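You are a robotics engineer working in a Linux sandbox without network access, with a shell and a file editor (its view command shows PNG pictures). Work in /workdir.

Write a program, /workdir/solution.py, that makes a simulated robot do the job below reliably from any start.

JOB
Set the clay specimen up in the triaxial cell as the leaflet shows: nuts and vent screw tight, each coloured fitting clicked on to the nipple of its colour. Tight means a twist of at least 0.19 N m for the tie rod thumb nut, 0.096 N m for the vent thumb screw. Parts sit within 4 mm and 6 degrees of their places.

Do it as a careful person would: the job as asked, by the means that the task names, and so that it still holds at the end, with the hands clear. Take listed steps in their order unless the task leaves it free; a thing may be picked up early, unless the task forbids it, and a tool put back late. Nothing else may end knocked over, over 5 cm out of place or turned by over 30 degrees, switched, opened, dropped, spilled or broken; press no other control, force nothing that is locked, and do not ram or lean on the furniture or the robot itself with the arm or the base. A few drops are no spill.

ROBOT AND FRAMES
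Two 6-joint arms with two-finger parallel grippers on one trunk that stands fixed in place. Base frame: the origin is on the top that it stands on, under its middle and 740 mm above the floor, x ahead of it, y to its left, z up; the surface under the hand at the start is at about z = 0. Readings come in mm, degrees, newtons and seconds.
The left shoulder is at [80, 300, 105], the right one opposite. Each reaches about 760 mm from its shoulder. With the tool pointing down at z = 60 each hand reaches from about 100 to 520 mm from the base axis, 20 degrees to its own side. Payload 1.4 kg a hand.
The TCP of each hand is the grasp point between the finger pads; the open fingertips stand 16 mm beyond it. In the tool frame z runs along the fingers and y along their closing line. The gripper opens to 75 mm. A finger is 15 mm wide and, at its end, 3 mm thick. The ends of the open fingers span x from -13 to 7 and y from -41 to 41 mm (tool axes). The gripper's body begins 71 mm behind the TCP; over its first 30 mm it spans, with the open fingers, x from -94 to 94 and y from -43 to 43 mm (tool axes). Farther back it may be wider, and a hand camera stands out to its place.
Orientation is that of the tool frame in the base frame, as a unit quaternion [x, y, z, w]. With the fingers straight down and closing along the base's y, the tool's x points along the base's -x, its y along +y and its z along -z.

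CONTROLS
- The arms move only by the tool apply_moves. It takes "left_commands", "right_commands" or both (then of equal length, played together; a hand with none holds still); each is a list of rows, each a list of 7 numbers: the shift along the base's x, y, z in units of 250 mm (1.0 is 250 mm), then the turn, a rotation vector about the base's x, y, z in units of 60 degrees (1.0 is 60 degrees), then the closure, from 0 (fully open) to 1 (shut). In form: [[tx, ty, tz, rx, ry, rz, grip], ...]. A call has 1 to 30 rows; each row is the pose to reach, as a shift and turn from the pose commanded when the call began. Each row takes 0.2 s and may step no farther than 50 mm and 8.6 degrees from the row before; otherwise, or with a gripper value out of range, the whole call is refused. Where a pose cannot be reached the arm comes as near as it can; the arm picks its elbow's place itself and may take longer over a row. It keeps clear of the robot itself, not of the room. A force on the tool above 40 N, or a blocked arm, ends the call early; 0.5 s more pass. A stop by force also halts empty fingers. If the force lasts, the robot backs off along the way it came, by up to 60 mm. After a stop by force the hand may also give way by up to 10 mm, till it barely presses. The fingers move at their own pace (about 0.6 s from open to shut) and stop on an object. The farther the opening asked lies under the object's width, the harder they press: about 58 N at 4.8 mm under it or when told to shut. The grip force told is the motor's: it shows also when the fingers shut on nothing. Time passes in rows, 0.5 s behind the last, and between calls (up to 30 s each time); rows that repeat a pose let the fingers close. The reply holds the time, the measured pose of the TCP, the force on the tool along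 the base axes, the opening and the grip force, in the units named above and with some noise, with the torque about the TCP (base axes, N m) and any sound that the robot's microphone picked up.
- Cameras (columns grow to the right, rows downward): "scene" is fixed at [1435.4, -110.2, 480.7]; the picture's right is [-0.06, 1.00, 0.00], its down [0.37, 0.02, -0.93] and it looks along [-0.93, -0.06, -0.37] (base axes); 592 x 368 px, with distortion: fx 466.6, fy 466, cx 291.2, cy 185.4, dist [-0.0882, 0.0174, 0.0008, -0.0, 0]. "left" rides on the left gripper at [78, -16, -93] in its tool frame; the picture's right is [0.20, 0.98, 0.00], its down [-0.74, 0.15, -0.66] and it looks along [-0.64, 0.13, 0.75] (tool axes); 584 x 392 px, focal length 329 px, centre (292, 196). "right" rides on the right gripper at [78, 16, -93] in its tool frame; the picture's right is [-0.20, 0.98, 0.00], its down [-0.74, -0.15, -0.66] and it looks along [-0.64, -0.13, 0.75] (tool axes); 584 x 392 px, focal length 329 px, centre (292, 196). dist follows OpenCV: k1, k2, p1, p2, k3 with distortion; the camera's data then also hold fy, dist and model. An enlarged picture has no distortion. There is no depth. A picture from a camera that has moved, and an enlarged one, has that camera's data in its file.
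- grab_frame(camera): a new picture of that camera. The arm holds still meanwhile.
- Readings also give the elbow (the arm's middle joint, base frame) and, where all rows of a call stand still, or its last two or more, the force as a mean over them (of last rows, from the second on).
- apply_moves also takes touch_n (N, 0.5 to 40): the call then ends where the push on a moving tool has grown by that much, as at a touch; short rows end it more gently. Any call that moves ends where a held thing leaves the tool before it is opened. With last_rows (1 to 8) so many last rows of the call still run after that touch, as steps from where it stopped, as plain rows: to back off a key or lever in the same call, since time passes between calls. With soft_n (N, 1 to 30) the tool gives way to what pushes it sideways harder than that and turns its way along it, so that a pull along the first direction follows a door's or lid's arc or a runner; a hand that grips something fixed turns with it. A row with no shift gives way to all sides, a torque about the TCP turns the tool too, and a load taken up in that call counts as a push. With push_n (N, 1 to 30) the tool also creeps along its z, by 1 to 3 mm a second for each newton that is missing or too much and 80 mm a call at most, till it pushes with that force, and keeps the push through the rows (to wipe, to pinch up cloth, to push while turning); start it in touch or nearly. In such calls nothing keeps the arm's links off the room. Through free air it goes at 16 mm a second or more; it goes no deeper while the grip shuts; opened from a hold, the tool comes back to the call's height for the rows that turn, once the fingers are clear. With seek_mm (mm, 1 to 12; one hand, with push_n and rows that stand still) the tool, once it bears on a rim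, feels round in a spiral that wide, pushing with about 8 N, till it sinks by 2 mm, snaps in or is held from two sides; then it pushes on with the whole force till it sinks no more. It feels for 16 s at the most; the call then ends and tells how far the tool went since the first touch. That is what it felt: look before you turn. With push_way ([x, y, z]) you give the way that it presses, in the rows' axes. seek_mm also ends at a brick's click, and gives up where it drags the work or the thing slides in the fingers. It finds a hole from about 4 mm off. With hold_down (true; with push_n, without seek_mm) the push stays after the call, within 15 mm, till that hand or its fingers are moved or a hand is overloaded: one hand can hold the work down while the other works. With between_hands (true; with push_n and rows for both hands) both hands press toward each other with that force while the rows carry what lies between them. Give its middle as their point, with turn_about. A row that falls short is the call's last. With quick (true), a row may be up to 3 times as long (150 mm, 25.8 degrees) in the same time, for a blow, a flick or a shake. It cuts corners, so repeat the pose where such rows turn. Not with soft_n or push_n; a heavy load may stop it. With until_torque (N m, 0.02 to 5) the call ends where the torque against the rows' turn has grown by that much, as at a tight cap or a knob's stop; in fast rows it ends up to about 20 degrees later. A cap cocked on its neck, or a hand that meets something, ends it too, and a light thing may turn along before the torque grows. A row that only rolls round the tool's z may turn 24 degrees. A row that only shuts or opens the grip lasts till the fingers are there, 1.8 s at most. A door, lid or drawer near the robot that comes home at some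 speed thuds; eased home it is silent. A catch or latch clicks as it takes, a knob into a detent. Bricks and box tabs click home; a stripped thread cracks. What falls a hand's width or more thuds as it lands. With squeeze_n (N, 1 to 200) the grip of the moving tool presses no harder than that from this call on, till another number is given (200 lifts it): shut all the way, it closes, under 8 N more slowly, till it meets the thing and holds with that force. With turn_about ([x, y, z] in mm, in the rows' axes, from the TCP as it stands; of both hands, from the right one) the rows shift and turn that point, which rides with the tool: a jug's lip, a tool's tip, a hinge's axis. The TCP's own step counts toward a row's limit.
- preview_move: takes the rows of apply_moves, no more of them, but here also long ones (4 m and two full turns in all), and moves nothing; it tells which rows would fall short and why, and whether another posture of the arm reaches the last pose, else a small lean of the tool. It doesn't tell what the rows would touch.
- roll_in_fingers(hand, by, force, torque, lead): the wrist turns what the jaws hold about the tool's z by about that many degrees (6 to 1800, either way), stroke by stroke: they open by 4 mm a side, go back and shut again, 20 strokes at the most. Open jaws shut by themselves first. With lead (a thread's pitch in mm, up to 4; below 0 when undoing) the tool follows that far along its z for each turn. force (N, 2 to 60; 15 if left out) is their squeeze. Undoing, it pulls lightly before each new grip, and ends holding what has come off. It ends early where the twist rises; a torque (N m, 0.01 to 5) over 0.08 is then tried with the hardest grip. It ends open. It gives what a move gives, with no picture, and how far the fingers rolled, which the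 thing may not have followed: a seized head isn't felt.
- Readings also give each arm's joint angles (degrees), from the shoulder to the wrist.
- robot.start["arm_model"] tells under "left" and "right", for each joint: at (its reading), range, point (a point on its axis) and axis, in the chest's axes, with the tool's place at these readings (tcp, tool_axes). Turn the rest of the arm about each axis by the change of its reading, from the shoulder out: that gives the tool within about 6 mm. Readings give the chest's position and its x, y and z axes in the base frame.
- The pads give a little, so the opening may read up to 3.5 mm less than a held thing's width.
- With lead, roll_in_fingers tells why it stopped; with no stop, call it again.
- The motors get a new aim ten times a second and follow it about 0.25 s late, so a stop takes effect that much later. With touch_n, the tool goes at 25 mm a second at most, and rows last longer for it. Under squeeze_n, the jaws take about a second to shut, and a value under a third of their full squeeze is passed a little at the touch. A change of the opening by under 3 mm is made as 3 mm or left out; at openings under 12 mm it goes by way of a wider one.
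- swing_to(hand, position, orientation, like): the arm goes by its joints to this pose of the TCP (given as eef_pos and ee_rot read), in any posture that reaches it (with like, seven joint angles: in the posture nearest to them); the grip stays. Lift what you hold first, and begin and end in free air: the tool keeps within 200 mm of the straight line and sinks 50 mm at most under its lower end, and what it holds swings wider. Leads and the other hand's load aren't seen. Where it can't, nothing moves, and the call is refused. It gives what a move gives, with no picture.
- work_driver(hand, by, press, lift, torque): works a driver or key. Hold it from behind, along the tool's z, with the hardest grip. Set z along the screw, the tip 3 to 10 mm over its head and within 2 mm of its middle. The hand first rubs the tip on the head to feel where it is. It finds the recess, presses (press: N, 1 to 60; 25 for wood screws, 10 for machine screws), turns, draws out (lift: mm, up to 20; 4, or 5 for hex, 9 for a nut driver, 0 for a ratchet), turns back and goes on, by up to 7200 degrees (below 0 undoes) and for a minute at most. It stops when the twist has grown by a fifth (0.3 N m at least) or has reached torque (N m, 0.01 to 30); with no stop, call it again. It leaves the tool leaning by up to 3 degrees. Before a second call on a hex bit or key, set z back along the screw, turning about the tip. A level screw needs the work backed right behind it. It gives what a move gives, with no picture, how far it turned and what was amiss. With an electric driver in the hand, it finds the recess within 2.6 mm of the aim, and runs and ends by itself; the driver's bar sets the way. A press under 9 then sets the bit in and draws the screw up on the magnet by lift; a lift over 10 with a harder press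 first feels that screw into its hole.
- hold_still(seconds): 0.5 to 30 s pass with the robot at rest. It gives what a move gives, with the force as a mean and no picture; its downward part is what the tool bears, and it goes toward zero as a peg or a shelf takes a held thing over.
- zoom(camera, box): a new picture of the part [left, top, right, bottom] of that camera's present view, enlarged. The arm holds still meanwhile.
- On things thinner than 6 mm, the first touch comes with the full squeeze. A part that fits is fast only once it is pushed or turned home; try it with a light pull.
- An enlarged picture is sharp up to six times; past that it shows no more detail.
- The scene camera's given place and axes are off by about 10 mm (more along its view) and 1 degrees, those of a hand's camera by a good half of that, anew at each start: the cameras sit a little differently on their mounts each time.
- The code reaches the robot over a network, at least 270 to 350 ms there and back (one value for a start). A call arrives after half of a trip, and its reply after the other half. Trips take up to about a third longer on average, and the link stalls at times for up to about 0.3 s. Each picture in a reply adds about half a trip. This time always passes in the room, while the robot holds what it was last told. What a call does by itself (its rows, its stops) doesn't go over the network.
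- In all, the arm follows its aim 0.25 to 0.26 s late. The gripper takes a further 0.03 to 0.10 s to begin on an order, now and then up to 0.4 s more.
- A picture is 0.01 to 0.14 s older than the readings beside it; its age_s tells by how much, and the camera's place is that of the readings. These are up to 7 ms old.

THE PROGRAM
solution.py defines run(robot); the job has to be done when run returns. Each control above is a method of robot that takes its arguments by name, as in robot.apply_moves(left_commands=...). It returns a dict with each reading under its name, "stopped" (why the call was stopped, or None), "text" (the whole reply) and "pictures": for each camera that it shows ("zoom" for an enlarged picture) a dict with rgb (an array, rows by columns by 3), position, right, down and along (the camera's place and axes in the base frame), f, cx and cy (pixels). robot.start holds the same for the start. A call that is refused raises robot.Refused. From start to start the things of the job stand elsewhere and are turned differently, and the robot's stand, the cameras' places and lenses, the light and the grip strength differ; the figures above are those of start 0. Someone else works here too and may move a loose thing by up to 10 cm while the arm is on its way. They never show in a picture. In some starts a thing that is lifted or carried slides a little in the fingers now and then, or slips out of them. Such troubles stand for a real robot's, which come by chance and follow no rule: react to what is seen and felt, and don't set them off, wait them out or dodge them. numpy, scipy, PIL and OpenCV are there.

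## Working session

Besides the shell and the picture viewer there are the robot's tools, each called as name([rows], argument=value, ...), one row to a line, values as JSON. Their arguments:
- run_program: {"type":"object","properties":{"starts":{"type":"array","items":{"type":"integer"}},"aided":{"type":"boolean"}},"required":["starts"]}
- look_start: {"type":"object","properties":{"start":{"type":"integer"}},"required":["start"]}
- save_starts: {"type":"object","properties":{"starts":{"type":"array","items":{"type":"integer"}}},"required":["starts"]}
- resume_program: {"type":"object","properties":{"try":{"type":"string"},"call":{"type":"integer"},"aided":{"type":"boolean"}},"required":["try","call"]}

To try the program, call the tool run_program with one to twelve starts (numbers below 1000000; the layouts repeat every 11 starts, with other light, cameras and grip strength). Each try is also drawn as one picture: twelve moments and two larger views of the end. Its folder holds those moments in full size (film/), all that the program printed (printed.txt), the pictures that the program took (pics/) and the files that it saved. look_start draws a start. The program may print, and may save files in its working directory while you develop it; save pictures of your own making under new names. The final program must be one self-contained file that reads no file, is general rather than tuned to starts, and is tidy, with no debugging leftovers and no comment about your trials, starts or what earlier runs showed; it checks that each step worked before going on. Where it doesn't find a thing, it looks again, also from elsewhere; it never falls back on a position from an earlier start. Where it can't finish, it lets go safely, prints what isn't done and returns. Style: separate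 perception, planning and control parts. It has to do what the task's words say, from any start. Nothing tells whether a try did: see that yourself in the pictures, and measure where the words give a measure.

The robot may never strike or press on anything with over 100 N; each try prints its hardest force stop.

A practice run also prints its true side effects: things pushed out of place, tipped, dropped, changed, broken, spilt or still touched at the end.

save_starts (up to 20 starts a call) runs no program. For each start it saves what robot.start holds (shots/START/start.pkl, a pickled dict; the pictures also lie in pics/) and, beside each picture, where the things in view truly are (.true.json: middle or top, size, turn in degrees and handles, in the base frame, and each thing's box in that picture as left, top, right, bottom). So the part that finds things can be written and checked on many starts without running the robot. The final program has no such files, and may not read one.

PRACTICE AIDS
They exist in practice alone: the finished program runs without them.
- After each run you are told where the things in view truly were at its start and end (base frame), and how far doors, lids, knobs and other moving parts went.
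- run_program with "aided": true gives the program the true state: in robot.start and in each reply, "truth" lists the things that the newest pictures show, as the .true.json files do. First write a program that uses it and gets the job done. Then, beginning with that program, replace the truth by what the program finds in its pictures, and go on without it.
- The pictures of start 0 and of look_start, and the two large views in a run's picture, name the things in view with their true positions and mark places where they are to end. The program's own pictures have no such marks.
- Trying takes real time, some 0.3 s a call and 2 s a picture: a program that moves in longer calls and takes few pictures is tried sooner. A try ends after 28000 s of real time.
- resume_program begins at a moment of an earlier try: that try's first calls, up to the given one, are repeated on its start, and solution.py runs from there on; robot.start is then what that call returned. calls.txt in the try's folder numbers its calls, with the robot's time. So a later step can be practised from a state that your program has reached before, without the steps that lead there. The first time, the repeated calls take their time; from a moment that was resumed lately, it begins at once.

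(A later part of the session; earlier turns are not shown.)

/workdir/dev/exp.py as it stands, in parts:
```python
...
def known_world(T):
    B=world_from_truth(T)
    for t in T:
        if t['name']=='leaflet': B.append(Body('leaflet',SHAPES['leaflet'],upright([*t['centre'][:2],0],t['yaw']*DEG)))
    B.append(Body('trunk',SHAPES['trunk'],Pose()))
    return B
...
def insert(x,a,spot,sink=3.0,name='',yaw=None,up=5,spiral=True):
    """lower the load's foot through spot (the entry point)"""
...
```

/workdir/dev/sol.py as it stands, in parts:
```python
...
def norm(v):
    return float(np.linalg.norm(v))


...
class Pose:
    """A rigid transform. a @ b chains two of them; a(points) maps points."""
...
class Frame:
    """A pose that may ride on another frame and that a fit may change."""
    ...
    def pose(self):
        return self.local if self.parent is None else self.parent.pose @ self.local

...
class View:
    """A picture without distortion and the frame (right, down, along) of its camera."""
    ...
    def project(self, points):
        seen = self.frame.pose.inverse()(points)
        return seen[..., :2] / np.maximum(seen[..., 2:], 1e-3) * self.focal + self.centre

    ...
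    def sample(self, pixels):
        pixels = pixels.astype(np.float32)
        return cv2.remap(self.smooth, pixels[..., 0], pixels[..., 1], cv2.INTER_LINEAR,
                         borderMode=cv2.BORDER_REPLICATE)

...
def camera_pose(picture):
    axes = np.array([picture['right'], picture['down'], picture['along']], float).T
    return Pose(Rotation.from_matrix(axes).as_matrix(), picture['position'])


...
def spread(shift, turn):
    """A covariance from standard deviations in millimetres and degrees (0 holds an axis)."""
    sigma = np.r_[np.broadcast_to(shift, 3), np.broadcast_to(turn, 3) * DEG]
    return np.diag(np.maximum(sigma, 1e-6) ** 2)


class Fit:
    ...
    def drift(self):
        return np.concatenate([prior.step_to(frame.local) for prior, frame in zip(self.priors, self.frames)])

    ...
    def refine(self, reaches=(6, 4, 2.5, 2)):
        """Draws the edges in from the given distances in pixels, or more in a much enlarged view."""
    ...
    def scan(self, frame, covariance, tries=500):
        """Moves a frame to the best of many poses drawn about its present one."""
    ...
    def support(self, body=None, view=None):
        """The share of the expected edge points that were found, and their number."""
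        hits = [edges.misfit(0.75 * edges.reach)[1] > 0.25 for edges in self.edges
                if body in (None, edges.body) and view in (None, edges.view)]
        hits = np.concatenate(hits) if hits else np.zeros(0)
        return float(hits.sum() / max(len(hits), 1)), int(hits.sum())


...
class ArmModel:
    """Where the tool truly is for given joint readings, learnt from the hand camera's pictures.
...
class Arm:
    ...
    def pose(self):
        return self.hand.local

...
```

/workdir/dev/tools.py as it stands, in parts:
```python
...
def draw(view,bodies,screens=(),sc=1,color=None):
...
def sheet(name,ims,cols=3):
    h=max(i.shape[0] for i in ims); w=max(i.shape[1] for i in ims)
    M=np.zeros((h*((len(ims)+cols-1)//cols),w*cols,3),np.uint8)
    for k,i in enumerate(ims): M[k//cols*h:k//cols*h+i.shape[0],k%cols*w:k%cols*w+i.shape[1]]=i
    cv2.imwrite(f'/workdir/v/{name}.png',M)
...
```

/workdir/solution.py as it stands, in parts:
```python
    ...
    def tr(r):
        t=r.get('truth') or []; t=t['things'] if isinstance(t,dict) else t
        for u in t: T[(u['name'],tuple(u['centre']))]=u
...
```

```bash
cd /workdir; cat dev/tools.py dev/world10.py dev/feas.py dev/build.py dev/mont.py dev/t_model2.py; cat > dev/sv.py <<'E'
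import sys,glob,pickle,time; sys.path.insert(0,'/workdir/dev')
from exp import *
def unpack(o):
    if isinstance(o,dict): return {k:(cv2.imdecode(v,1) if k=='rgb' else unpack(v)) for k,v in o.items()}
    return [unpack(v) for v in o] if isinstance(o,list) else o
def load(s): return unpack(pickle.load(open(glob.glob(f'/workdir/runs/06[01]_start{s}/survey.pkl')[0],'rb')))
E
python3 - <<'E'
import sys; sys.path.insert(0,'dev')
from sv import *
L=load(14)
for t in L['tiles'][:5]: print({k:(v.shape if k=='rgb' else v) for k,v in t.items()})
print({k:(v.shape if k=='rgb' else v) for k,v in L['start']['pictures']['scene'].items()})
print(L['truth'][0])
E
```

```text
import sys; sys.path.insert(0,'/workdir/dev')
from sol import *
import pickle, json
np.set_printoptions(precision=2,suppress=True,linewidth=170)
def draw(view,bodies,screens=(),sc=1,color=None):
    im=cv2.resize(view.rgb[:,:,::-1].copy(),None,fx=sc,fy=sc,interpolation=cv2.INTER_CUBIC)
    for b in bodies:
        e=Edges(view,b,[*bodies,*screens],4)
        if not len(e): continue
        e.search(2); g,t=e.misfit(1.5)
        for p,k in zip(e.pixels,t):
            p=((p+.5)*sc-.5).round().astype(int)
            cv2.circle(im,tuple(p.tolist()),1 if sc>1 else 0,color or ((255,0,255) if k>.25 else (0,0,255)),-1)
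    return im
def sheet(name,ims,cols=3):
    h=max(i.shape[0] for i in ims); w=max(i.shape[1] for i in ims)
    M=np.zeros((h*((len(ims)+cols-1)//cols),w*cols,3),np.uint8)
    for k,i in enumerate(ims): M[k//cols*h:k//cols*h+i.shape[0],k%cols*w:k%cols*w+i.shape[1]]=i
    cv2.imwrite(f'/workdir/v/{name}.png',M)
def loadlog(run):
    import glob
    d=glob.glob(f'/workdir/runs/{run:03d}_*')[0]
    L=pickle.load(open(d+'/log.pkl','rb'))
    for l in L: l['pic']['rgb']=cv2.imread(f"{d}/{l['name']}.png")[:,:,::-1].copy()
    return {l['name']:l for l in L},d
def shift_search(view,bodies,reach,screens=(),blur=2.0):
    g=cv2.GaussianBlur(view.rgb.astype(np.float32),(0,0),1.0)
    gx,gy=cv2.Sobel(g,cv2.CV_32F,1,0)/8,cv2.Sobel(g,cv2.CV_32F,0,1)/8
    mag=np.sqrt((gx**2+gy**2).sum(2))
    maps=[]
    for k in range(8):
        a=k*np.pi/8; d=np.linalg.norm(gx*np.cos(a)+gy*np.sin(a),axis=2)
        m=(d/(mag+1e-3))**8*np.clip((mag-2)/10,0,1)
        m=cv2.GaussianBlur(m,(0,0),blur); m-=cv2.GaussianBlur(m,(0,0),4*blur)
        maps.append(np.pad(m,reach))
    S=np.zeros((2*reach+1,)*2,np.float32)
    for b in bodies:
        e=Edges(view,b,[*bodies,*screens],5)
        for p,n in zip(e.pixels.round().astype(int),e.normals):
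            S+=maps[int(round(np.arctan2(n[1],n[0])/np.pi*8))%8][p[1]:p[1]+2*reach+1,p[0]:p[0]+2*reach+1]
    i=np.unravel_index(S.argmax(),S.shape)
    return np.array([i[1]-reach,i[0]-reach]),S.max()
from tools import *
NAMES={'triaxial cell base':'base','cell head':'head','porous disc':'disc','loading pad':'pad','triaxial specimen':'specimen','cell chamber':'chamber','cell line coupler':'red','back line coupler':'blue','pore pressure sensor':'yellow','tie rod thumb nut':'nut','tie rod washer':'washer','loading ram':'ram','vent thumb screw':'vent screw','disc rest':'rest'}
def world_from_truth(T):
    B=[]
    for t in T:
        if t['name'] not in NAMES: continue
        n=NAMES[t['name']]; p=upright([*t['centre'][:2],t['foot_top_z'][0]],t['yaw']*DEG)
        if n=='base': p=p@Pose(None,(0,27.5,0))
        if n=='washer': p.pos[2]=17.3
        B.append(Body(n,SHAPES[n],p))
    nuts=[b for b in B if b.name=='nut']
    if len(nuts)==3: B.append(Body('tray',SHAPES['tray'],upright([*np.mean([b.local.pos[:2] for b in nuts],0),0],nuts[0].local.yaw)))
    ds=[b for b in B if b.name in('disc','pad')]
    if len(ds)==3 and not any(b.name=='rest' for b in B): B.append(Body('rest',SHAPES['rest'],upright([*np.mean([b.local.pos[:2] for b in ds],0),0],ds[0].local.yaw)))
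    return B
def world10(): return world_from_truth(pickle.load(open('/workdir/runs/007_start10/truth.pkl','rb')))
from exp import *
def layout(s):
    T=json.load(open(f'/workdir/shots/{s}/pics/000_scene.true.json'))['things']
    for side in('left','right'):
        for t in json.load(open(f'/workdir/shots/{s}/pics/000_{side}.true.json'))['things']:
            if not any(u['name']==t['name'] and u['centre']==t['centre'] for u in T): T.append(t)
    return known_world(T)
def tool_at(p,az,tilt,g=(0,0,0)): return Pose(aim(az,tilt),p)@Pose(None,-np.array(g,float))
def table(model,W,p,opening,tilts,g=(0,0,0),lift=0,by_hand=(),azs=range(-180,180,10),minroom=4):
    sp=Space(model,W,opening,by_hand=by_hand)
    for tilt in tilts:
        row=[]
        for az in azs:
            qs=[model.solve(tool_at(p+UP*h,az,tilt,g)) for h in {0,lift}]
            if min(map(model.room,qs))<minroom: continue
            gap=min(sp.gap(q,30) for q in qs)
            if gap>0: row.append(f'{az}:{gap:.0f}')
        if row: print('   tilt',tilt,' '.join(row))
if __name__=='__main__':
  for s in map(int,sys.argv[1:]):
    W=layout(s); base=[b for b in W if b.name=='base'][0]; C=base.pose.pos
    W=[b for b in W if b.name not in('chamber','specimen','disc','pad')]
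    print('layout',s,'C',C,'n',base.pose.yaw/DEG-90)
    for side in('right','left'):
        M=ArmModel(side)
        for name,z,g in(('disc1',42,(0,0,9)),('spec',100,(0,0,0)),('disc2',126,(0,0,9))):
            print(' ',side,name)
            table(M,W,C+UP*z,44,range(-60,76,5),g,lift=15,azs=range(-180,180,5))
import glob,sys
parts=sorted(glob.glob('/workdir/src/[a-z]_*.py'))
txt=''.join(open(p).read() for p in parts)
open('/workdir/dev/sol.py','w').write(txt)
if len(sys.argv)>1: open('/workdir/solution.py','w').write(txt)
import sys, cv2, numpy as np
# mont.py out cols file...
out, cols, fs = sys.argv[1], int(sys.argv[2]), sys.argv[3:]
import os
sc=float(os.environ.get('SC',1))
ims=[cv2.imread(f) for f in fs]
if sc!=1: ims=[cv2.resize(i,None,fx=sc,fy=sc,interpolation=cv2.INTER_AREA) for i in ims]
h=max(i.shape[0] for i in ims); w=max(i.shape[1] for i in ims)
rows=(len(ims)+cols-1)//cols
M=np.zeros((h*rows,w*cols,3),np.uint8)
for k,(i,f) in enumerate(zip(ims,fs)):
    i=i.copy(); cv2.putText(i,f.split('/')[-1][:-4],(3,14),0,0.45,(255,0,255),1)
    M[k//cols*h:k//cols*h+i.shape[0],k%cols*w:k%cols*w+i.shape[1]]=i
cv2.imwrite('/workdir/v/'+out+'.png',M)
from world10 import *
import time
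FAR=pickle.load(open('far22.pkl','rb'))
for st in (10,21):
    K0=pickle.load(open(f'known{st}.pkl','rb'))
    for side in('left','right'):
        R,p=K0[side]['mount']; mount=Pose(R,p)
        A=[d for d in pickle.load(open(f'cal{st}.pkl','rb')) if d['side']==side]; prev=A[0]['q']
        M=ArmModel(side); errs=[]; t=time.time()
        K=np.zeros((6,6)); K[:3,:3]=R.T; K[3:,3:]=R.T; K[:3,3:]=R.T@np.cross(np.eye(3),p).T
        for d in A:
            dq=d['q']-prev; prev=d['q']
            if d['sup'][0]<.85: continue
            q=solve_joints(side,Pose(*d['read'])@camera_mount(side).inverse())
            fac=M.factors(q,np.tanh(dq/2),0); seen=Pose(*d['true'])@mount.inverse()
            errs.append(M.predict(q,fac)[0].step_to(seen)/M.UNITS)
            M.learn(q,fac,seen,K.T@np.linalg.inv(d['cov'])@K)
        print(st,side,np.linalg.norm(np.array(errs)[:,:3],axis=1).round(1))
        if (st,side)==(10,'right'):
            for d in FAR:
                fac=M.factors(d['qq'],np.array([-1,1,-1,1,-1,-1.])); seen=Pose(*d['true'])@mount.inverse(); P=M.predict(d['qq'],fac)[0]
                print('  far',d['name'],seen.pos-P.pos,turn_of(seen.rot@P.rot.T)/DEG)
            for d in FAR: M.learn(d['qq'],M.factors(d['qq'],np.array([-1,1,-1,1,-1,-1.])),Pose(*d['true'])@mount.inverse(),np.linalg.inv(spread(.6,.1)))
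        q0=np.array([0,25.5,75,80,90,0.]); P=M.predict(q0,M.factors(q0))[0]
        print(M.values[:30].reshape(-1,6),M.values[30:],'start error',P.pos-tool_pose(side,q0).pos,'elbow',M.elbow_limit)
        K0[side].update(values=M.values,cov=M.covariance)
    pickle.dump(K0,open(f'known{st}.pkl','wb'))
{'position': array([1351.2, -267.7,  523.7]), 'right': array([0.11, 0.99, 0.  ]), 'down': array([ 0.44, -0.05, -0.9 ]), 'along': array([-0.89,  0.1 , -0.44]), 'f': 1287.8, 'cx': 855.1, 'cy': 374.6, 'age_s': 0.031, 'rgb': (373, 592, 3)}
{'position': array([1351.2, -267.7,  523.7]), 'right': array([0.11, 0.99, 0.  ]), 'down': array([ 0.44, -0.05, -0.9 ]), 'along': array([-0.89,  0.1 , -0.44]), 'f': 1347.0, 'cx': 479.8, 'cy': 378.3, 'age_s': 0.018, 'rgb': (373, 592, 3)}
{'position': array([1351.2, -267.7,  523.7]), 'right': array([0.11, 0.99, 0.  ]), 'down': array([ 0.44, -0.05, -0.9 ]), 'along': array([-0.89,  0.1 , -0.44]), 'f': 1344.7, 'cx': 83.4, 'cy': 378.2, 'age_s': 0.041, 'rgb': (373, 592, 3)}
{'position': array([1351.2, -267.7,  523.7]), 'right': array([0.11, 0.99, 0.  ]), 'down': array([ 0.44, -0.05, -0.9 ]), 'along': array([-0.89,  0.1 , -0.44]), 'f': 1281.5, 'cx': -289.1, 'cy': 374.1, 'age_s': 0.018, 'rgb': (373, 592, 3)}
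{'position': array([1351.2, -267.7,  523.7]), 'right': array([0.11, 0.99, 0.  ]), 'down': array([ 0.44, -0.05, -0.9 ]), 'along': array([-0.89,  0.1 , -0.44]), 'f': 1294.8, 'cx': 856.5, 'cy': 80.5, 'age_s': 0.028, 'rgb': (373, 592, 3)}
{'position': array([1351.2, -267.7,  523.7]), 'right': array([0.11, 0.99, 0.  ]), 'down': array([ 0.44, -0.05, -0.9 ]), 'along': array([-0.89,  0.1 , -0.44]), 'f': 457.7, 'cx': 291.2, 'cy': 185.4, 'fy': 457.1, 'dist': array([-0.09,  0.02,  0.  , -0.  ,  0.  ]), 'model': 'radial', 'age_s': 0.041, 'rgb': (368, 592, 3)}
{'name': 'triaxial cell base', 'centre': [413.0, -122.0, 99.0], 'size': [160.0, 215.0, 198.0], 'yaw': 147.0, 'tilt': 0, 'foot_top_z': [0.0, 198.0]}
```

```bash
cd /workdir; cat >> dev/sv.py <<'E'
def stitch(tiles):
    focal=float(np.mean([t['f'] for t in tiles]))
    lo=np.min([(-np.array([t['cx'],t['cy']]))/t['f'] for t in tiles],axis=0); hi=np.max([(np.array(t['rgb'].shape[1::-1])-(t['cx'],t['cy']))/t['f'] for t in tiles],axis=0)
    size=((hi-lo)*focal).astype(int); c=-lo*focal
    acc=np.zeros((size[1],size[0],3),np.float32); W=np.zeros(acc.shape[:2],np.float32)
    for t in tiles:
        k=focal/t['f']; M=np.array([[k,0,c[0]-.5-k*(t['cx']-.5)],[0,k,c[1]-.5-k*(t['cy']-.5)]])
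        h,w=t['rgb'].shape[:2]; wt=np.outer(np.minimum(np.arange(h),np.arange(h)[::-1]),np.minimum(np.arange(w),np.arange(w)[::-1])).astype(np.float32)+.01
        wt=cv2.warpAffine(wt,M,tuple(size)); acc+=cv2.warpAffine(t['rgb'].astype(np.float32),M,tuple(size),flags=cv2.INTER_CUBIC,borderMode=cv2.BORDER_REPLICATE)*wt[...,None]; W+=wt
    return dict(tiles[0],rgb=np.clip(acc/np.maximum(W,1e-6)[...,None],0,255).astype(np.uint8),f=focal,cx=c[0],cy=c[1])
E
python3 - <<'E'
import sys; sys.path.insert(0,'dev')
from sv import *
for s in range(11,22):
    L=load(s); m=stitch(L['tiles']); cv2.imwrite(f'v/mos{s}.png',m['rgb'][:,:,::-1]); print(s,m['rgb'].shape,m['position'],[t['rgb'].mean().round() for t in L['tiles']])
E
```

```text
11 (937, 1785, 3) [1397.4 -304.4  497.9] [np.float64(159.0), np.float64(130.0), np.float64(114.0), np.float64(132.0), np.float64(186.0), np.float64(151.0), np.float64(138.0), np.float64(125.0), np.float64(161.0), np.float64(156.0), np.float64(113.0), np.float64(87.0)]
12 (937, 1785, 3) [1433.  -380.3  346.4] [np.float64(170.0), np.float64(135.0), np.float64(119.0), np.float64(143.0), np.float64(188.0), np.float64(148.0), np.float64(136.0), np.float64(155.0), np.float64(170.0), np.float64(164.0), np.float64(134.0), np.float64(119.0)]
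13 (937, 1785, 3) [1447.3 -334.4  378.9] [np.float64(146.0), np.float64(122.0), np.float64(114.0), np.float64(138.0), np.float64(151.0), np.float64(130.0), np.float64(145.0), np.float64(156.0), np.float64(169.0), np.float64(172.0), np.float64(123.0), np.float64(112.0)]
14 (938, 1786, 3) [1351.2 -267.7  523.7] [np.float64(177.0), np.float64(150.0), np.float64(137.0), np.float64(145.0), np.float64(195.0), np.float64(169.0), np.float64(157.0), np.float64(140.0), np.float64(182.0), np.float64(176.0), np.float64(128.0), np.float64(100.0)]
15 (937, 1785, 3) [1426.9 -193.8  391.4] [np.float64(159.0), np.float64(144.0), np.float64(117.0), np.float64(106.0), np.float64(171.0), np.float64(140.0), np.float64(123.0), np.float64(131.0), np.float64(161.0), np.float64(145.0), np.float64(106.0), np.float64(100.0)]
16 (938, 1785, 3) [1267.8 -580.1  469.9] [np.float64(172.0), np.float64(121.0), np.float64(140.0), np.float64(116.0), np.float64(197.0), np.float64(155.0), np.float64(147.0), np.float64(107.0), np.float64(189.0), np.float64(165.0), np.float64(143.0), np.float64(93.0)]
17 (937, 1785, 3) [1448.3 -100.   343.4] [np.float64(168.0), np.float64(143.0), np.float64(133.0), np.float64(116.0), np.float64(180.0), np.float64(151.0), np.float64(133.0), np.float64(134.0), np.float64(170.0), np.float64(151.0), np.float64(113.0), np.float64(108.0)]
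18 (938, 1786, 3) [1333.7 -450.5  514.4] [np.float64(164.0), np.float64(128.0), np.float64(124.0), np.float64(135.0), np.float64(185.0), np.float64(152.0), np.float64(136.0), np.float64(114.0), np.float64(165.0), np.float64(158.0), np.float64(127.0), np.float64(88.0)]
19 (937, 1785, 3) [1478.8 -137.7  346.5] [np.float64(164.0), np.float64(145.0), np.float64(125.0), np.float64(115.0), np.float64(180.0), np.float64(148.0), np.float64(126.0), np.float64(135.0), np.float64(161.0), np.float64(146.0), np.float64(106.0), np.float64(108.0)]
20 (937, 1785, 3) [1466.2 -114.4  509.2] [np.float64(197.0), np.float64(170.0), np.float64(155.0), np.float64(147.0), np.float64(175.0), np.float64(188.0), np.float64(165.0), np.float64(156.0), np.float64(188.0), np.float64(182.0), np.float64(112.0), np.float64(109.0)]
21 (937, 1785, 3) [1417.5 -317.   575.7] [np.float64(172.0), np.float64(150.0), np.float64(132.0), np.float64(143.0), np.float64(189.0), np.float64(167.0), np.float64(144.0), np.float64(123.0), np.float64(150.0), np.float64(171.0), np.float64(113.0), np.float64(95.0)]
```

View /workdir/v/mos14.png

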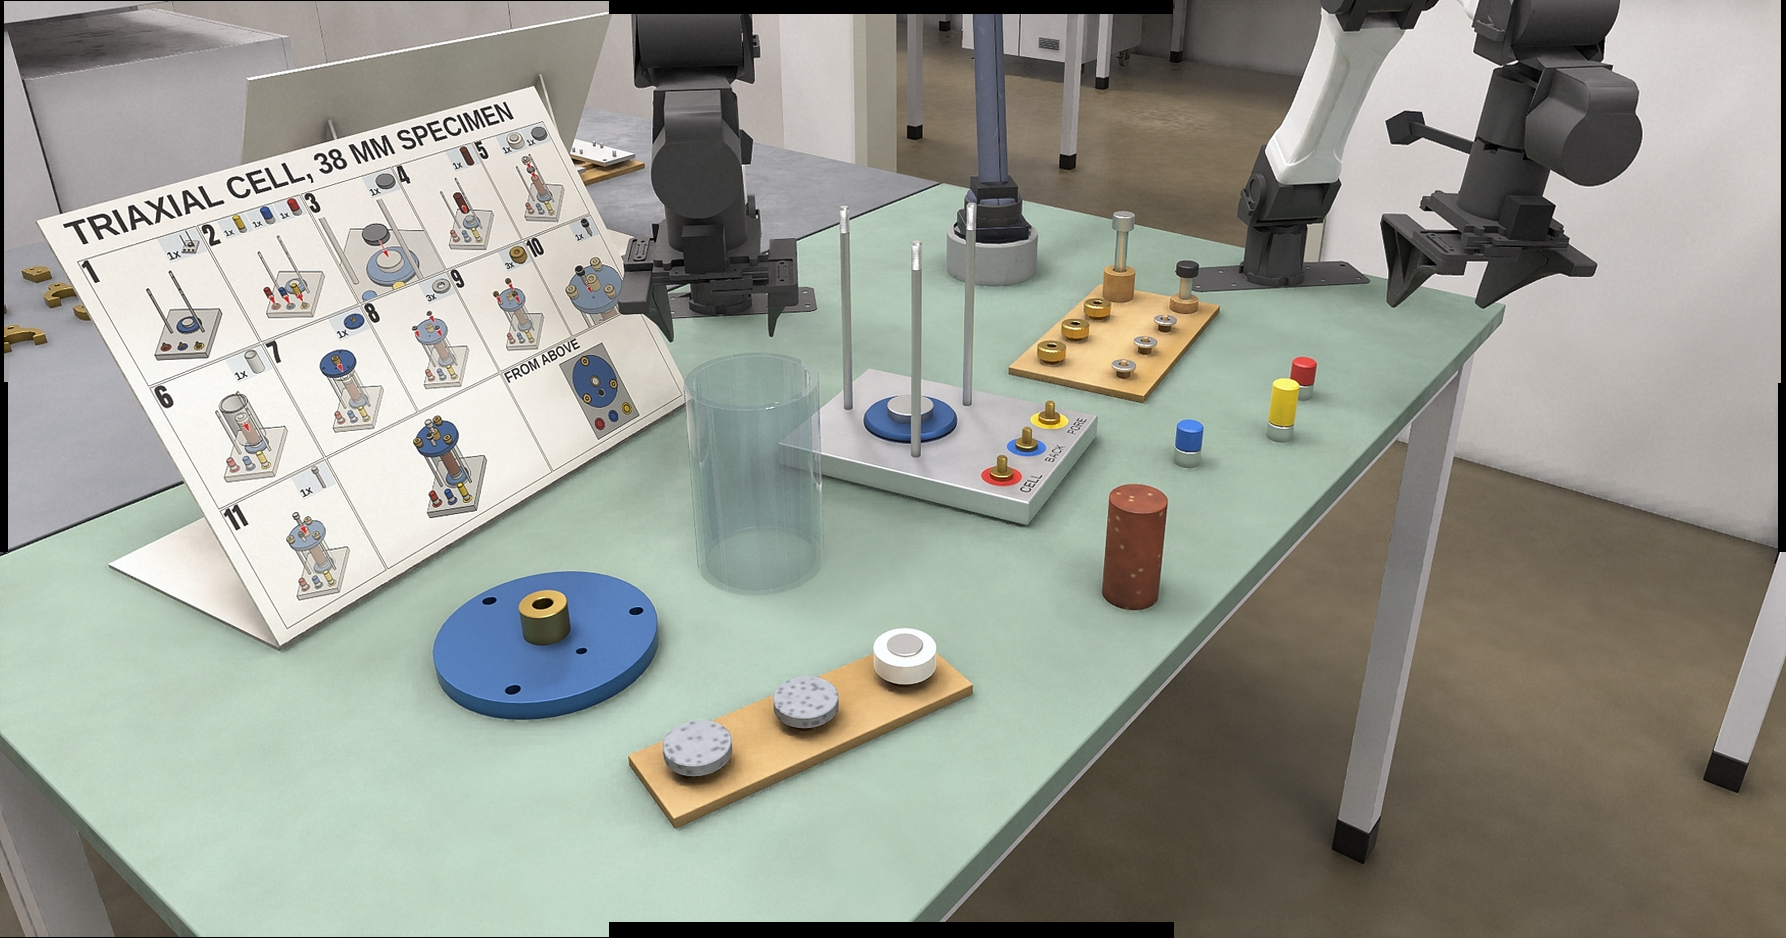

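```bash
cd /workdir; SC=0.5 python3 dev/mont.py m1 2 v/mos11.png v/mos12.png v/mos13.png v/mos15.png v/mos16.png v/mos17.png; SC=0.5 python3 dev/mont.py m2 2 v/mos18.png v/mos19.png v/mos20.png v/mos21.png
```

```text
(no output)
```

View /workdir/v/m1.png

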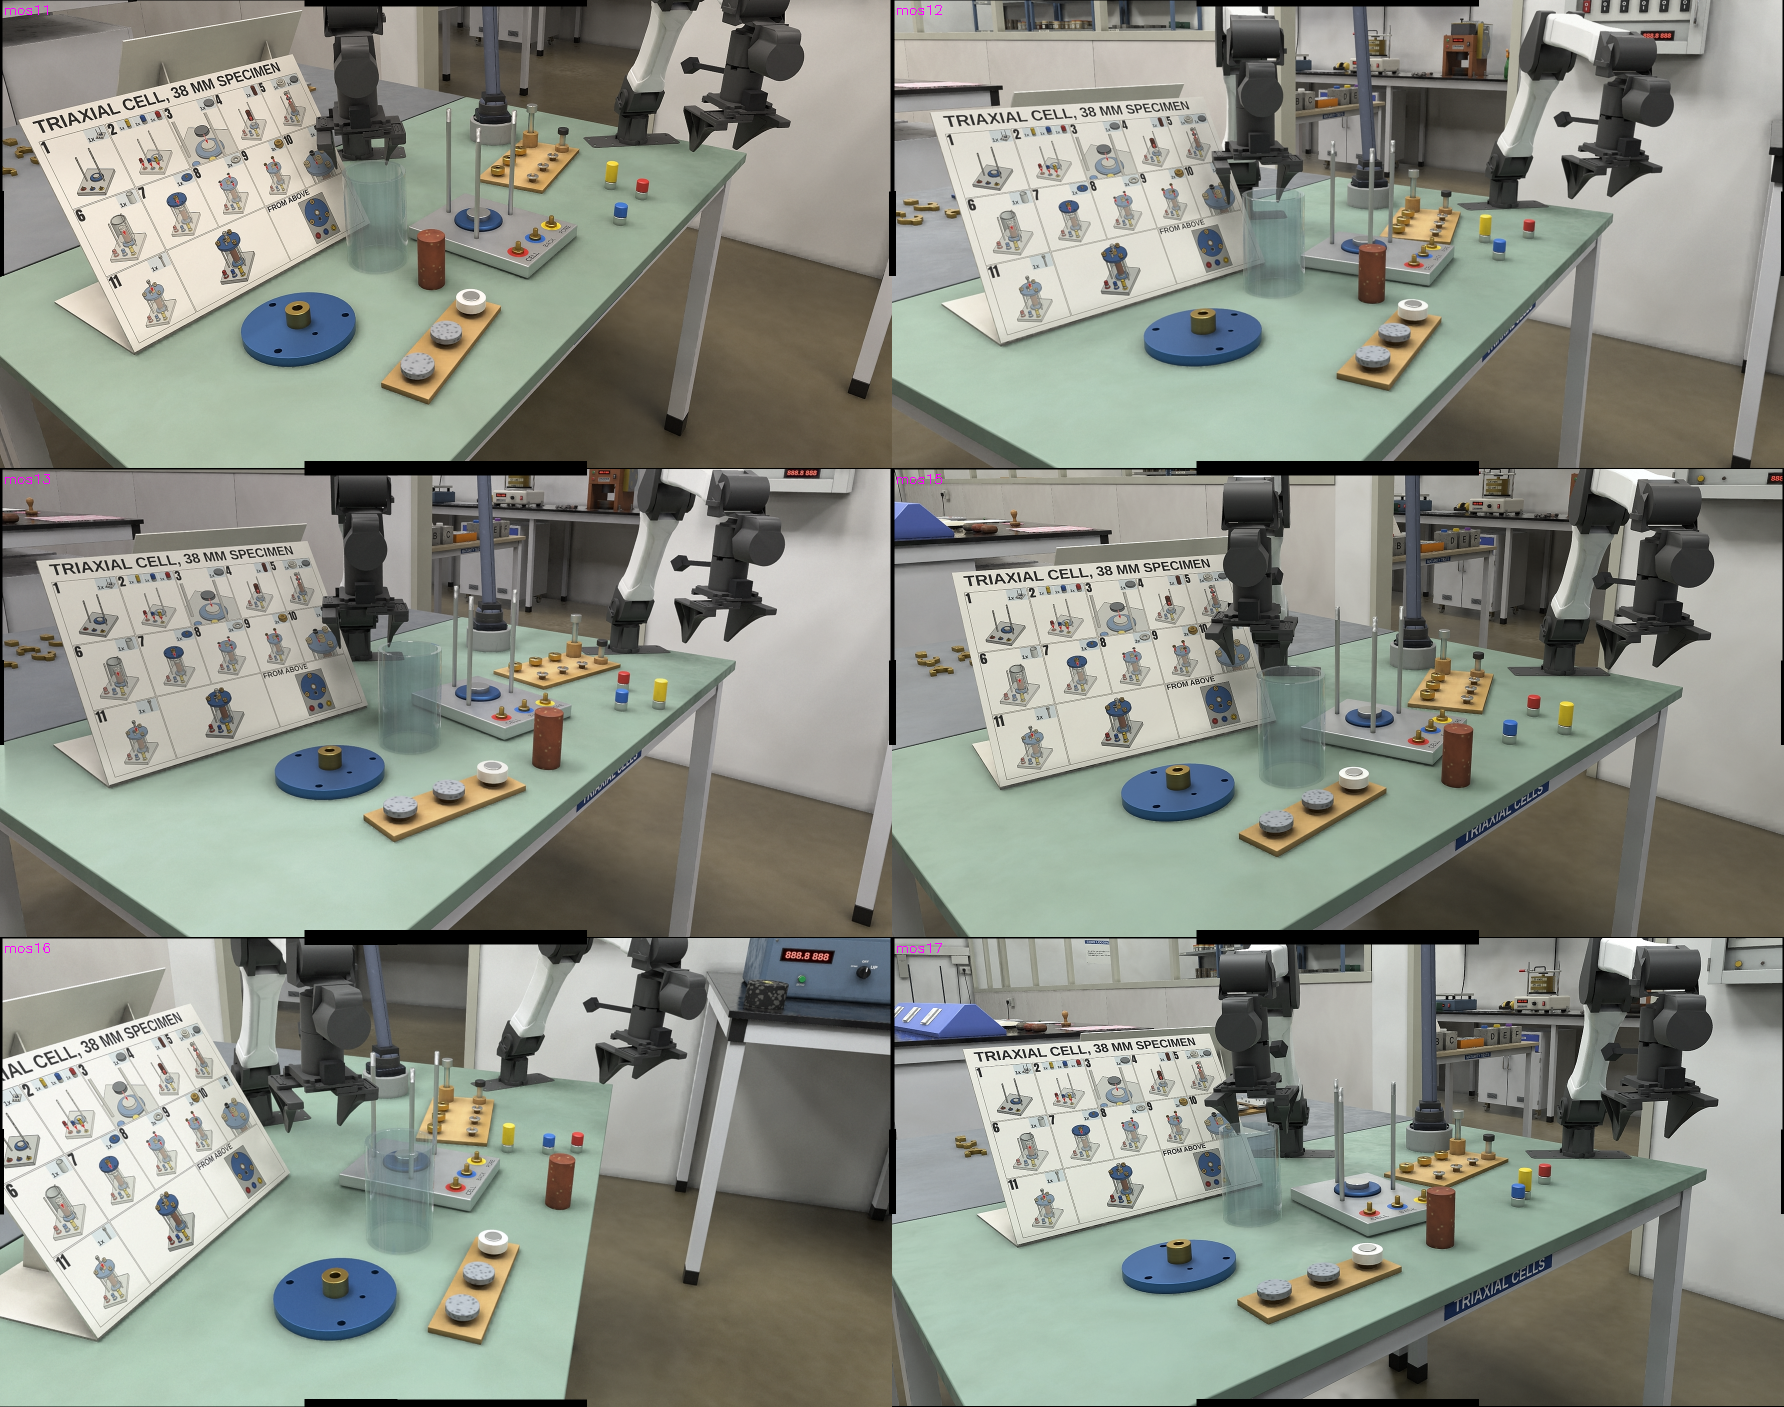

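View /workdir/v/m2.png

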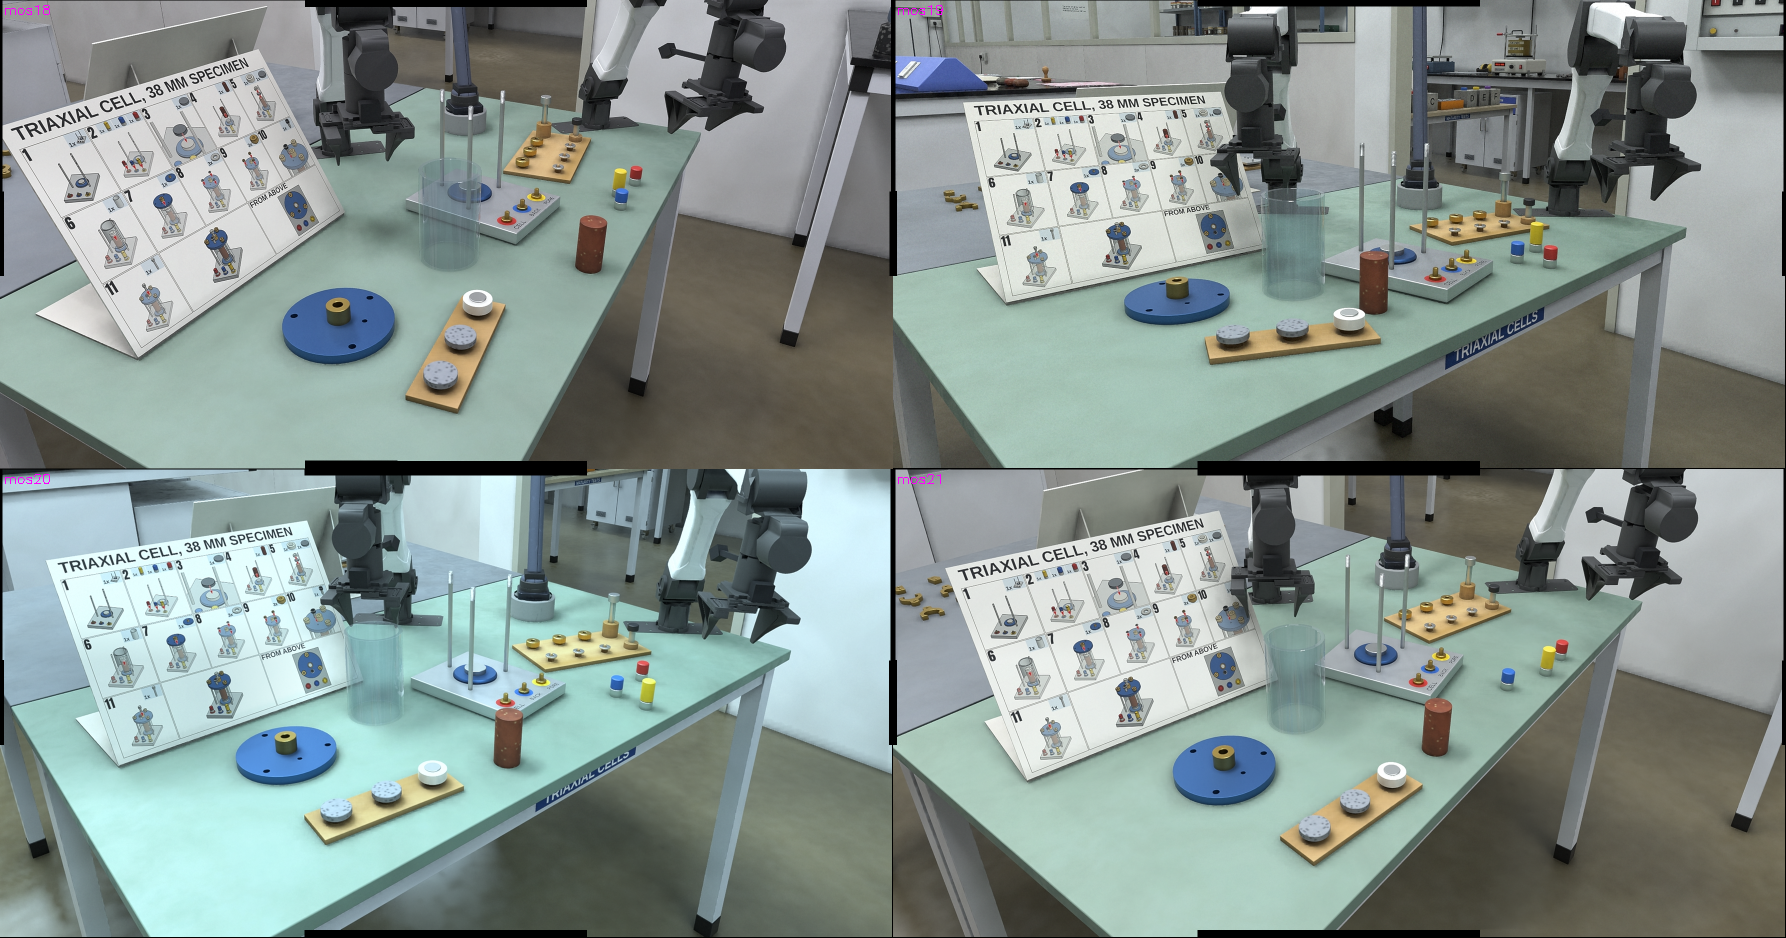

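```bash
cd /workdir; export OMP_NUM_THREADS=1; cat > dev/s1.py <<'E'
from sv import *
import feas
TR={}
for s in range(11,22):
    L=load(s); T=list(L['truth'])
    for f in glob.glob(f'/workdir/shots/{s%11}/pics/*.true.json'):
        for t in json.load(open(f))['things']:
            if not any(u['name']==t['name'] and norm(np.subtract(u['centre'],t['centre']))<3 for u in T): T.append(t)
    W=known_world(T); m=stitch(L['tiles']); cam=Frame(camera_pose(m)); v=View(m,cam)
    B=[b for b in W if b.name not in('leaflet','trunk')]
    c=spread(12,1.0); t=time.time(); f=Fit([(v,B)],{cam:c},W); f.scan(cam,c,1500); f.refine((8,6,4,3,2,2))
    print(s,len(W),[n for n in('red','blue','yellow','leaflet') if not any(b.name==n for b in W)],f.drift()/ArmModel.UNITS,'%.2f/%d'%f.support(),round(time.time()-t,1),{b.name[:4]:round(f.support(b)[0],2) for b in B})
    TR[s]=dict(T=T,cam=(cam.pose.rot,cam.pose.pos))
    if s in(14,16): cv2.imwrite(f'/workdir/v/o{s}.png',draw(v,W,W))
    print('   ',[(t['name'],t['centre'],t['size'],t['yaw']) for t in T if t['name'] in('leaflet','disc rest','fittings rack')])
pickle.dump(TR,open('/workdir/dev/tr.pkl','wb'))
E
cd dev; python3 s1.py
```

```text
11 22 [] [ 0.52 -3.15  6.15 -0.3   0.32  0.57] 0.94/2789 2.3 {'base': 0.96, 'disc': 0.99, 'spec': 1.0, 'pad': 0.99, 'cham': 0.84, 'head': 1.0, 'wash': 0.94, 'ram': 0.98, 'nut': 0.88, 'vent': 1.0, 'red': 1.0, 'blue': 1.0, 'yell': 1.0, 'tray': 0.96, 'rest': 0.86}
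    [('leaflet', [481.0, -502.0, 133.0], [420.0, 193.0, 265.0], 136.0)]
12 22 [] [-14.54   1.    -9.34   0.78   0.56  -0.42] 0.92/2633 2.0 {'base': 0.97, 'disc': 0.98, 'spec': 1.0, 'pad': 0.99, 'cham': 0.7, 'head': 1.0, 'ram': 0.96, 'nut': 0.95, 'vent': 0.92, 'red': 0.98, 'blue': 0.98, 'yell': 1.0, 'wash': 0.97, 'tray': 1.0, 'rest': 0.87}
    [('leaflet', [441.0, -508.0, 133.0], [420.0, 193.0, 265.0], 126.0)]
13 22 [] [ 2.5   5.04 -6.38 -0.52  0.56 -0.54] 0.93/2682 2.1 {'base': 0.97, 'disc': 0.98, 'spec': 0.97, 'pad': 0.99, 'cham': 0.81, 'head': 0.99, 'ram': 1.0, 'nut': 0.93, 'vent': 0.9, 'red': 0.98, 'blue': 0.98, 'yell': 1.0, 'wash': 0.97, 'tray': 0.97, 'rest': 0.79}
    [('leaflet', [446.0, -515.0, 133.0], [420.0, 193.0, 265.0], 129.0)]
14 21 ['leaflet'] [-6.02  8.78 -1.8   0.81 -0.08  0.55] 0.95/2818 2.2 {'base': 0.98, 'disc': 0.9, 'spec': 1.0, 'pad': 1.0, 'cham': 0.87, 'head': 1.0, 'wash': 0.97, 'ram': 1.0, 'nut': 0.95, 'vent': 0.97, 'red': 0.95, 'blue': 0.97, 'yell': 0.95, 'tray': 0.91, 'rest': 0.91}
    []
15 21 ['leaflet'] [ 8.29  7.9   8.08  0.72 -0.58 -0.21] 0.95/2864 2.4 {'base': 0.97, 'disc': 0.96, 'spec': 0.99, 'pad': 0.99, 'cham': 0.86, 'head': 1.0, 'wash': 0.97, 'ram': 0.98, 'nut': 0.95, 'vent': 0.98, 'red': 0.98, 'blue': 0.98, 'yell': 1.0, 'tray': 0.99, 'rest': 0.88}
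    []
16 20 ['yellow', 'leaflet'] [ 3.   -0.6  -8.96  0.41  0.98 -1.18] 0.91/2683 2.3 {'base': 0.92, 'disc': 0.99, 'spec': 0.99, 'pad': 0.98, 'cham': 0.75, 'head': 1.0, 'wash': 0.91, 'ram': 0.98, 'nut': 0.91, 'vent': 0.97, 'red': 1.0, 'blue': 0.94, 'tray': 0.95, 'rest': 0.88}
    []
17 22 [] [-4.64  0.89  7.64  0.43 -0.84  0.78] 0.95/2738 2.2 {'base': 0.99, 'disc': 0.96, 'spec': 1.0, 'pad': 1.0, 'cham': 0.85, 'head': 1.0, 'ram': 0.92, 'nut': 0.93, 'vent': 1.0, 'red': 1.0, 'blue': 0.98, 'yell': 1.0, 'wash': 0.92, 'tray': 0.98, 'rest': 0.83}
    [('leaflet', [386.0, -530.0, 133.0], [420.0, 193.0, 265.0], 137.0)]
18 22 [] [ 8.84  5.24  4.75  0.13 -0.19 -0.13] 0.93/2679 2.2 {'base': 0.94, 'disc': 1.0, 'spec': 1.0, 'pad': 1.0, 'cham': 0.75, 'head': 1.0, 'ram': 0.94, 'nut': 0.98, 'vent': 0.97, 'red': 0.94, 'blue': 1.0, 'yell': 1.0, 'wash': 0.91, 'tray': 0.99, 'rest': 0.88}
    [('leaflet', [440.0, -541.0, 133.0], [420.0, 193.0, 265.0], 137.0)]
19 22 [] [-5.43  5.54  9.9   0.04 -0.    0.01] 0.95/2761 2.4 {'base': 0.98, 'disc': 0.98, 'spec': 1.0, 'pad': 0.98, 'cham': 0.87, 'head': 1.0, 'ram': 0.98, 'nut': 0.95, 'vent': 0.98, 'red': 0.98, 'blue': 1.0, 'yell': 0.98, 'wash': 0.95, 'tray': 0.9, 'rest': 0.87}
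    [('leaflet', [420.0, -516.0, 133.0], [420.0, 193.0, 265.0], 130.0)]
20 20 ['yellow', 'leaflet'] [ 7.33  6.93  3.21 -0.6  -0.01 -0.28] 0.93/2541 2.3 {'base': 0.98, 'disc': 0.97, 'spec': 0.99, 'pad': 1.0, 'cham': 0.76, 'head': 1.0, 'wash': 0.86, 'ram': 0.98, 'nut': 0.95, 'vent': 0.97, 'red': 0.94, 'blue': 1.0, 'tray': 0.92, 'rest': 0.87}
    []
21 22 [] [ 5.06  0.71 -6.81 -0.76  0.18  0.11] 0.94/2600 2.4 {'base': 0.96, 'disc': 0.97, 'spec': 1.0, 'pad': 1.0, 'cham': 0.77, 'head': 1.0, 'wash': 0.94, 'ram': 1.0, 'nut': 0.95, 'vent': 0.95, 'red': 1.0, 'blue': 0.98, 'yell': 1.0, 'tray': 0.96, 'rest': 0.92}
    [('leaflet', [466.0, -519.0, 133.0], [420.0, 193.0, 265.0], 124.0)]
```

```bash
cd /workdir/dev; export OMP_NUM_THREADS=1; cat > s2.py <<'E'
from sv import *
TR=pickle.load(open('tr.pkl','rb'))
ring=lambda r,z,at=(0,0),n=10:[(at[0]+r*np.cos(a),at[1]+r*np.sin(a),z) for a in np.arange(n)*2*np.pi/n]
axis=lambda a,b,at=(0,0):[(*at,z) for z in np.linspace(a,b,5)]
P={'head':{'blue':ring(45,13),'brass':axis(20,28)},'base':{'grey':[(x,y,22) for x in(-65,65) for y in(-60,0,60)],'blue':ring(30,29),'red':ring(12.5,22,NIPPLES['red']),'yellow':ring(12.5,22,NIPPLES['yellow']),'blue2':ring(12.5,22,NIPPLES['blue'])},
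 'specimen':{'clay':axis(15,70)},'disc':{'stone':ring(10,8)},'pad':{'white':ring(15,13.5)},'rest':{'wood':[(x,y,8) for x in(-95,-35,35,95) for y in(-22,22)]},'tray':{'wood':[(x,y,8) for x in(-80,0,90) for y in(-35,-92)]},
 'red':{'red':axis(20,32),'steel':axis(5,12)},'blue':{'blue':axis(20,32)},'yellow':{'yellow':axis(20,47)},'nut':{'brass':ring(9,12)},'washer':{'steel':ring(8,3)},'ram':{'steel':axis(35,88)},'vent screw':{'dark':axis(38,44)},'chamber':{'glass':axis(10,60)},'leaflet':{'white':[(x,-92+147*z/265,z) for x in(-200,200,0) for z in(8,255)]}}
D={}; tab=[]
for s in range(11,22):
    L=load(s); W=known_world(TR[s]['T']); m=stitch(L['tiles']); v=View(m,Frame(Pose(*TR[s]['cam'])))
    g=np.mgrid[300:800:10,-400:100:10,0:1].reshape(3,-1).T; t=np.median(v.sample(v.project(g)[None])[0],axis=0); tab.append(t)
    for b in W:
        for c,pts in P.get(b.name,{}).items():
            col=np.median(v.sample(v.project(b.pose(pts))[None])[0],axis=0); l=np.log((col+8)/(t+8))
            D.setdefault((b.name,c),[]).append([l[0]-l[1],l[2]-l[1],l.mean()])
print(np.array(tab).T)
for k,d in D.items(): d=np.array(d); print(k,'med',np.median(d,0),'lo',d.min(0),'hi',d.max(0))
ims=[]
for s in (11,14,17,20):
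    L=load(s); ims+=[L['poses'][i]['pic']['rgb'][:,:,::-1] for i in(1,7,9)]
sheet('h',ims,3)
E
python3 s2.py
```

```text
[[149.98 146.9  132.32 163.26 127.41 147.14 143.49 138.55 129.31 159.46 147.35]
 [154.68 155.5  142.11 176.92 139.53 164.09 158.78 156.15 147.53 203.28 167.24]
 [142.52 143.55 133.7  163.8  129.57 150.29 149.77 150.53 140.92 201.67 162.07]]
('base', 'grey') med [0.07 0.07 0.11] lo [ 0.05  0.05 -0.04] hi [0.09 0.09 0.24]
('base', 'blue') med [-0.17  0.36 -0.36] lo [-0.26  0.21 -0.56] hi [ 0.18  0.44 -0.21]
('base', 'red') med [ 0.93 -0.05 -0.38] lo [ 0.66 -0.08 -0.49] hi [ 1.09 -0.01 -0.19]
('base', 'yellow') med [ 0.19 -0.79 -0.03] lo [ 0.16 -1.09 -0.34] hi [ 0.26 -0.34  0.16]
('base', 'blue2') med [-0.27  0.51 -0.24] lo [-0.39  0.41 -0.32] hi [-0.14  0.57 -0.07]
('disc', 'stone') med [0.06 0.09 0.19] lo [0.02 0.08 0.11] hi [0.07 0.12 0.36]
('specimen', 'clay') med [ 0.57 -0.23 -0.83] lo [ 0.54 -0.28 -0.92] hi [ 0.59 -0.21 -0.71]
('pad', 'white') med [0.1  0.04 0.49] lo [0.05 0.01 0.28] hi [0.2  0.09 0.59]
('chamber', 'glass') med [-0.07  0.03 -0.22] lo [-0.1  -0.   -0.27] hi [-0.05  0.05 -0.14]
('head', 'blue') med [-0.25  0.4  -0.31] lo [-0.32  0.35 -0.42] hi [-0.16  0.47 -0.22]
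('head', 'brass') med [ 0.11 -0.39 -0.77] lo [ 0.07 -0.53 -0.96] hi [ 0.25 -0.28 -0.23]
('washer', 'steel') med [ 0.13 -0.02 -0.08] lo [ 0.07 -0.12 -0.24] hi [0.21 0.05 0.05]
('ram', 'steel') med [ 0.12 -0.1  -0.12] lo [ 0.05 -0.18 -0.21] hi [ 0.18 -0.05 -0.03]
('nut', 'brass') med [ 0.33 -0.64 -0.42] lo [ 0.07 -0.85 -0.55] hi [ 0.39 -0.09 -0.23]
('vent screw', 'dark') med [ 0.08  0.06 -0.8 ] lo [ 0.05  0.01 -1.09] hi [ 0.1   0.09 -0.71]
('red', 'red') med [ 1.05 -0.04 -0.76] lo [ 1.01 -0.08 -0.85] hi [ 1.1  -0.01 -0.62]
('red', 'steel') med [-0.03 -0.03 -0.19] lo [-0.04 -0.08 -0.28] hi [ 0.04 -0.01 -0.03]
('blue', 'blue') med [-0.45  0.6  -0.61] lo [-0.48  0.58 -0.67] hi [-0.42  0.63 -0.45]
('yellow', 'yellow') med [ 0.2  -1.24 -0.38] lo [ 0.16 -1.29 -0.47] hi [ 0.22 -1.16 -0.21]
('tray', 'wood') med [ 0.26 -0.32  0.07] lo [ 0.23 -0.35  0.03] hi [ 0.29 -0.28  0.16]
('rest', 'wood') med [ 0.24 -0.27  0.11] lo [ 0.19 -0.31  0.08] hi [ 0.28 -0.26  0.29]
('leaflet', 'white') med [0.09 0.   0.28] lo [ 0.06 -0.01  0.17] hi [0.11 0.03 0.38]
```

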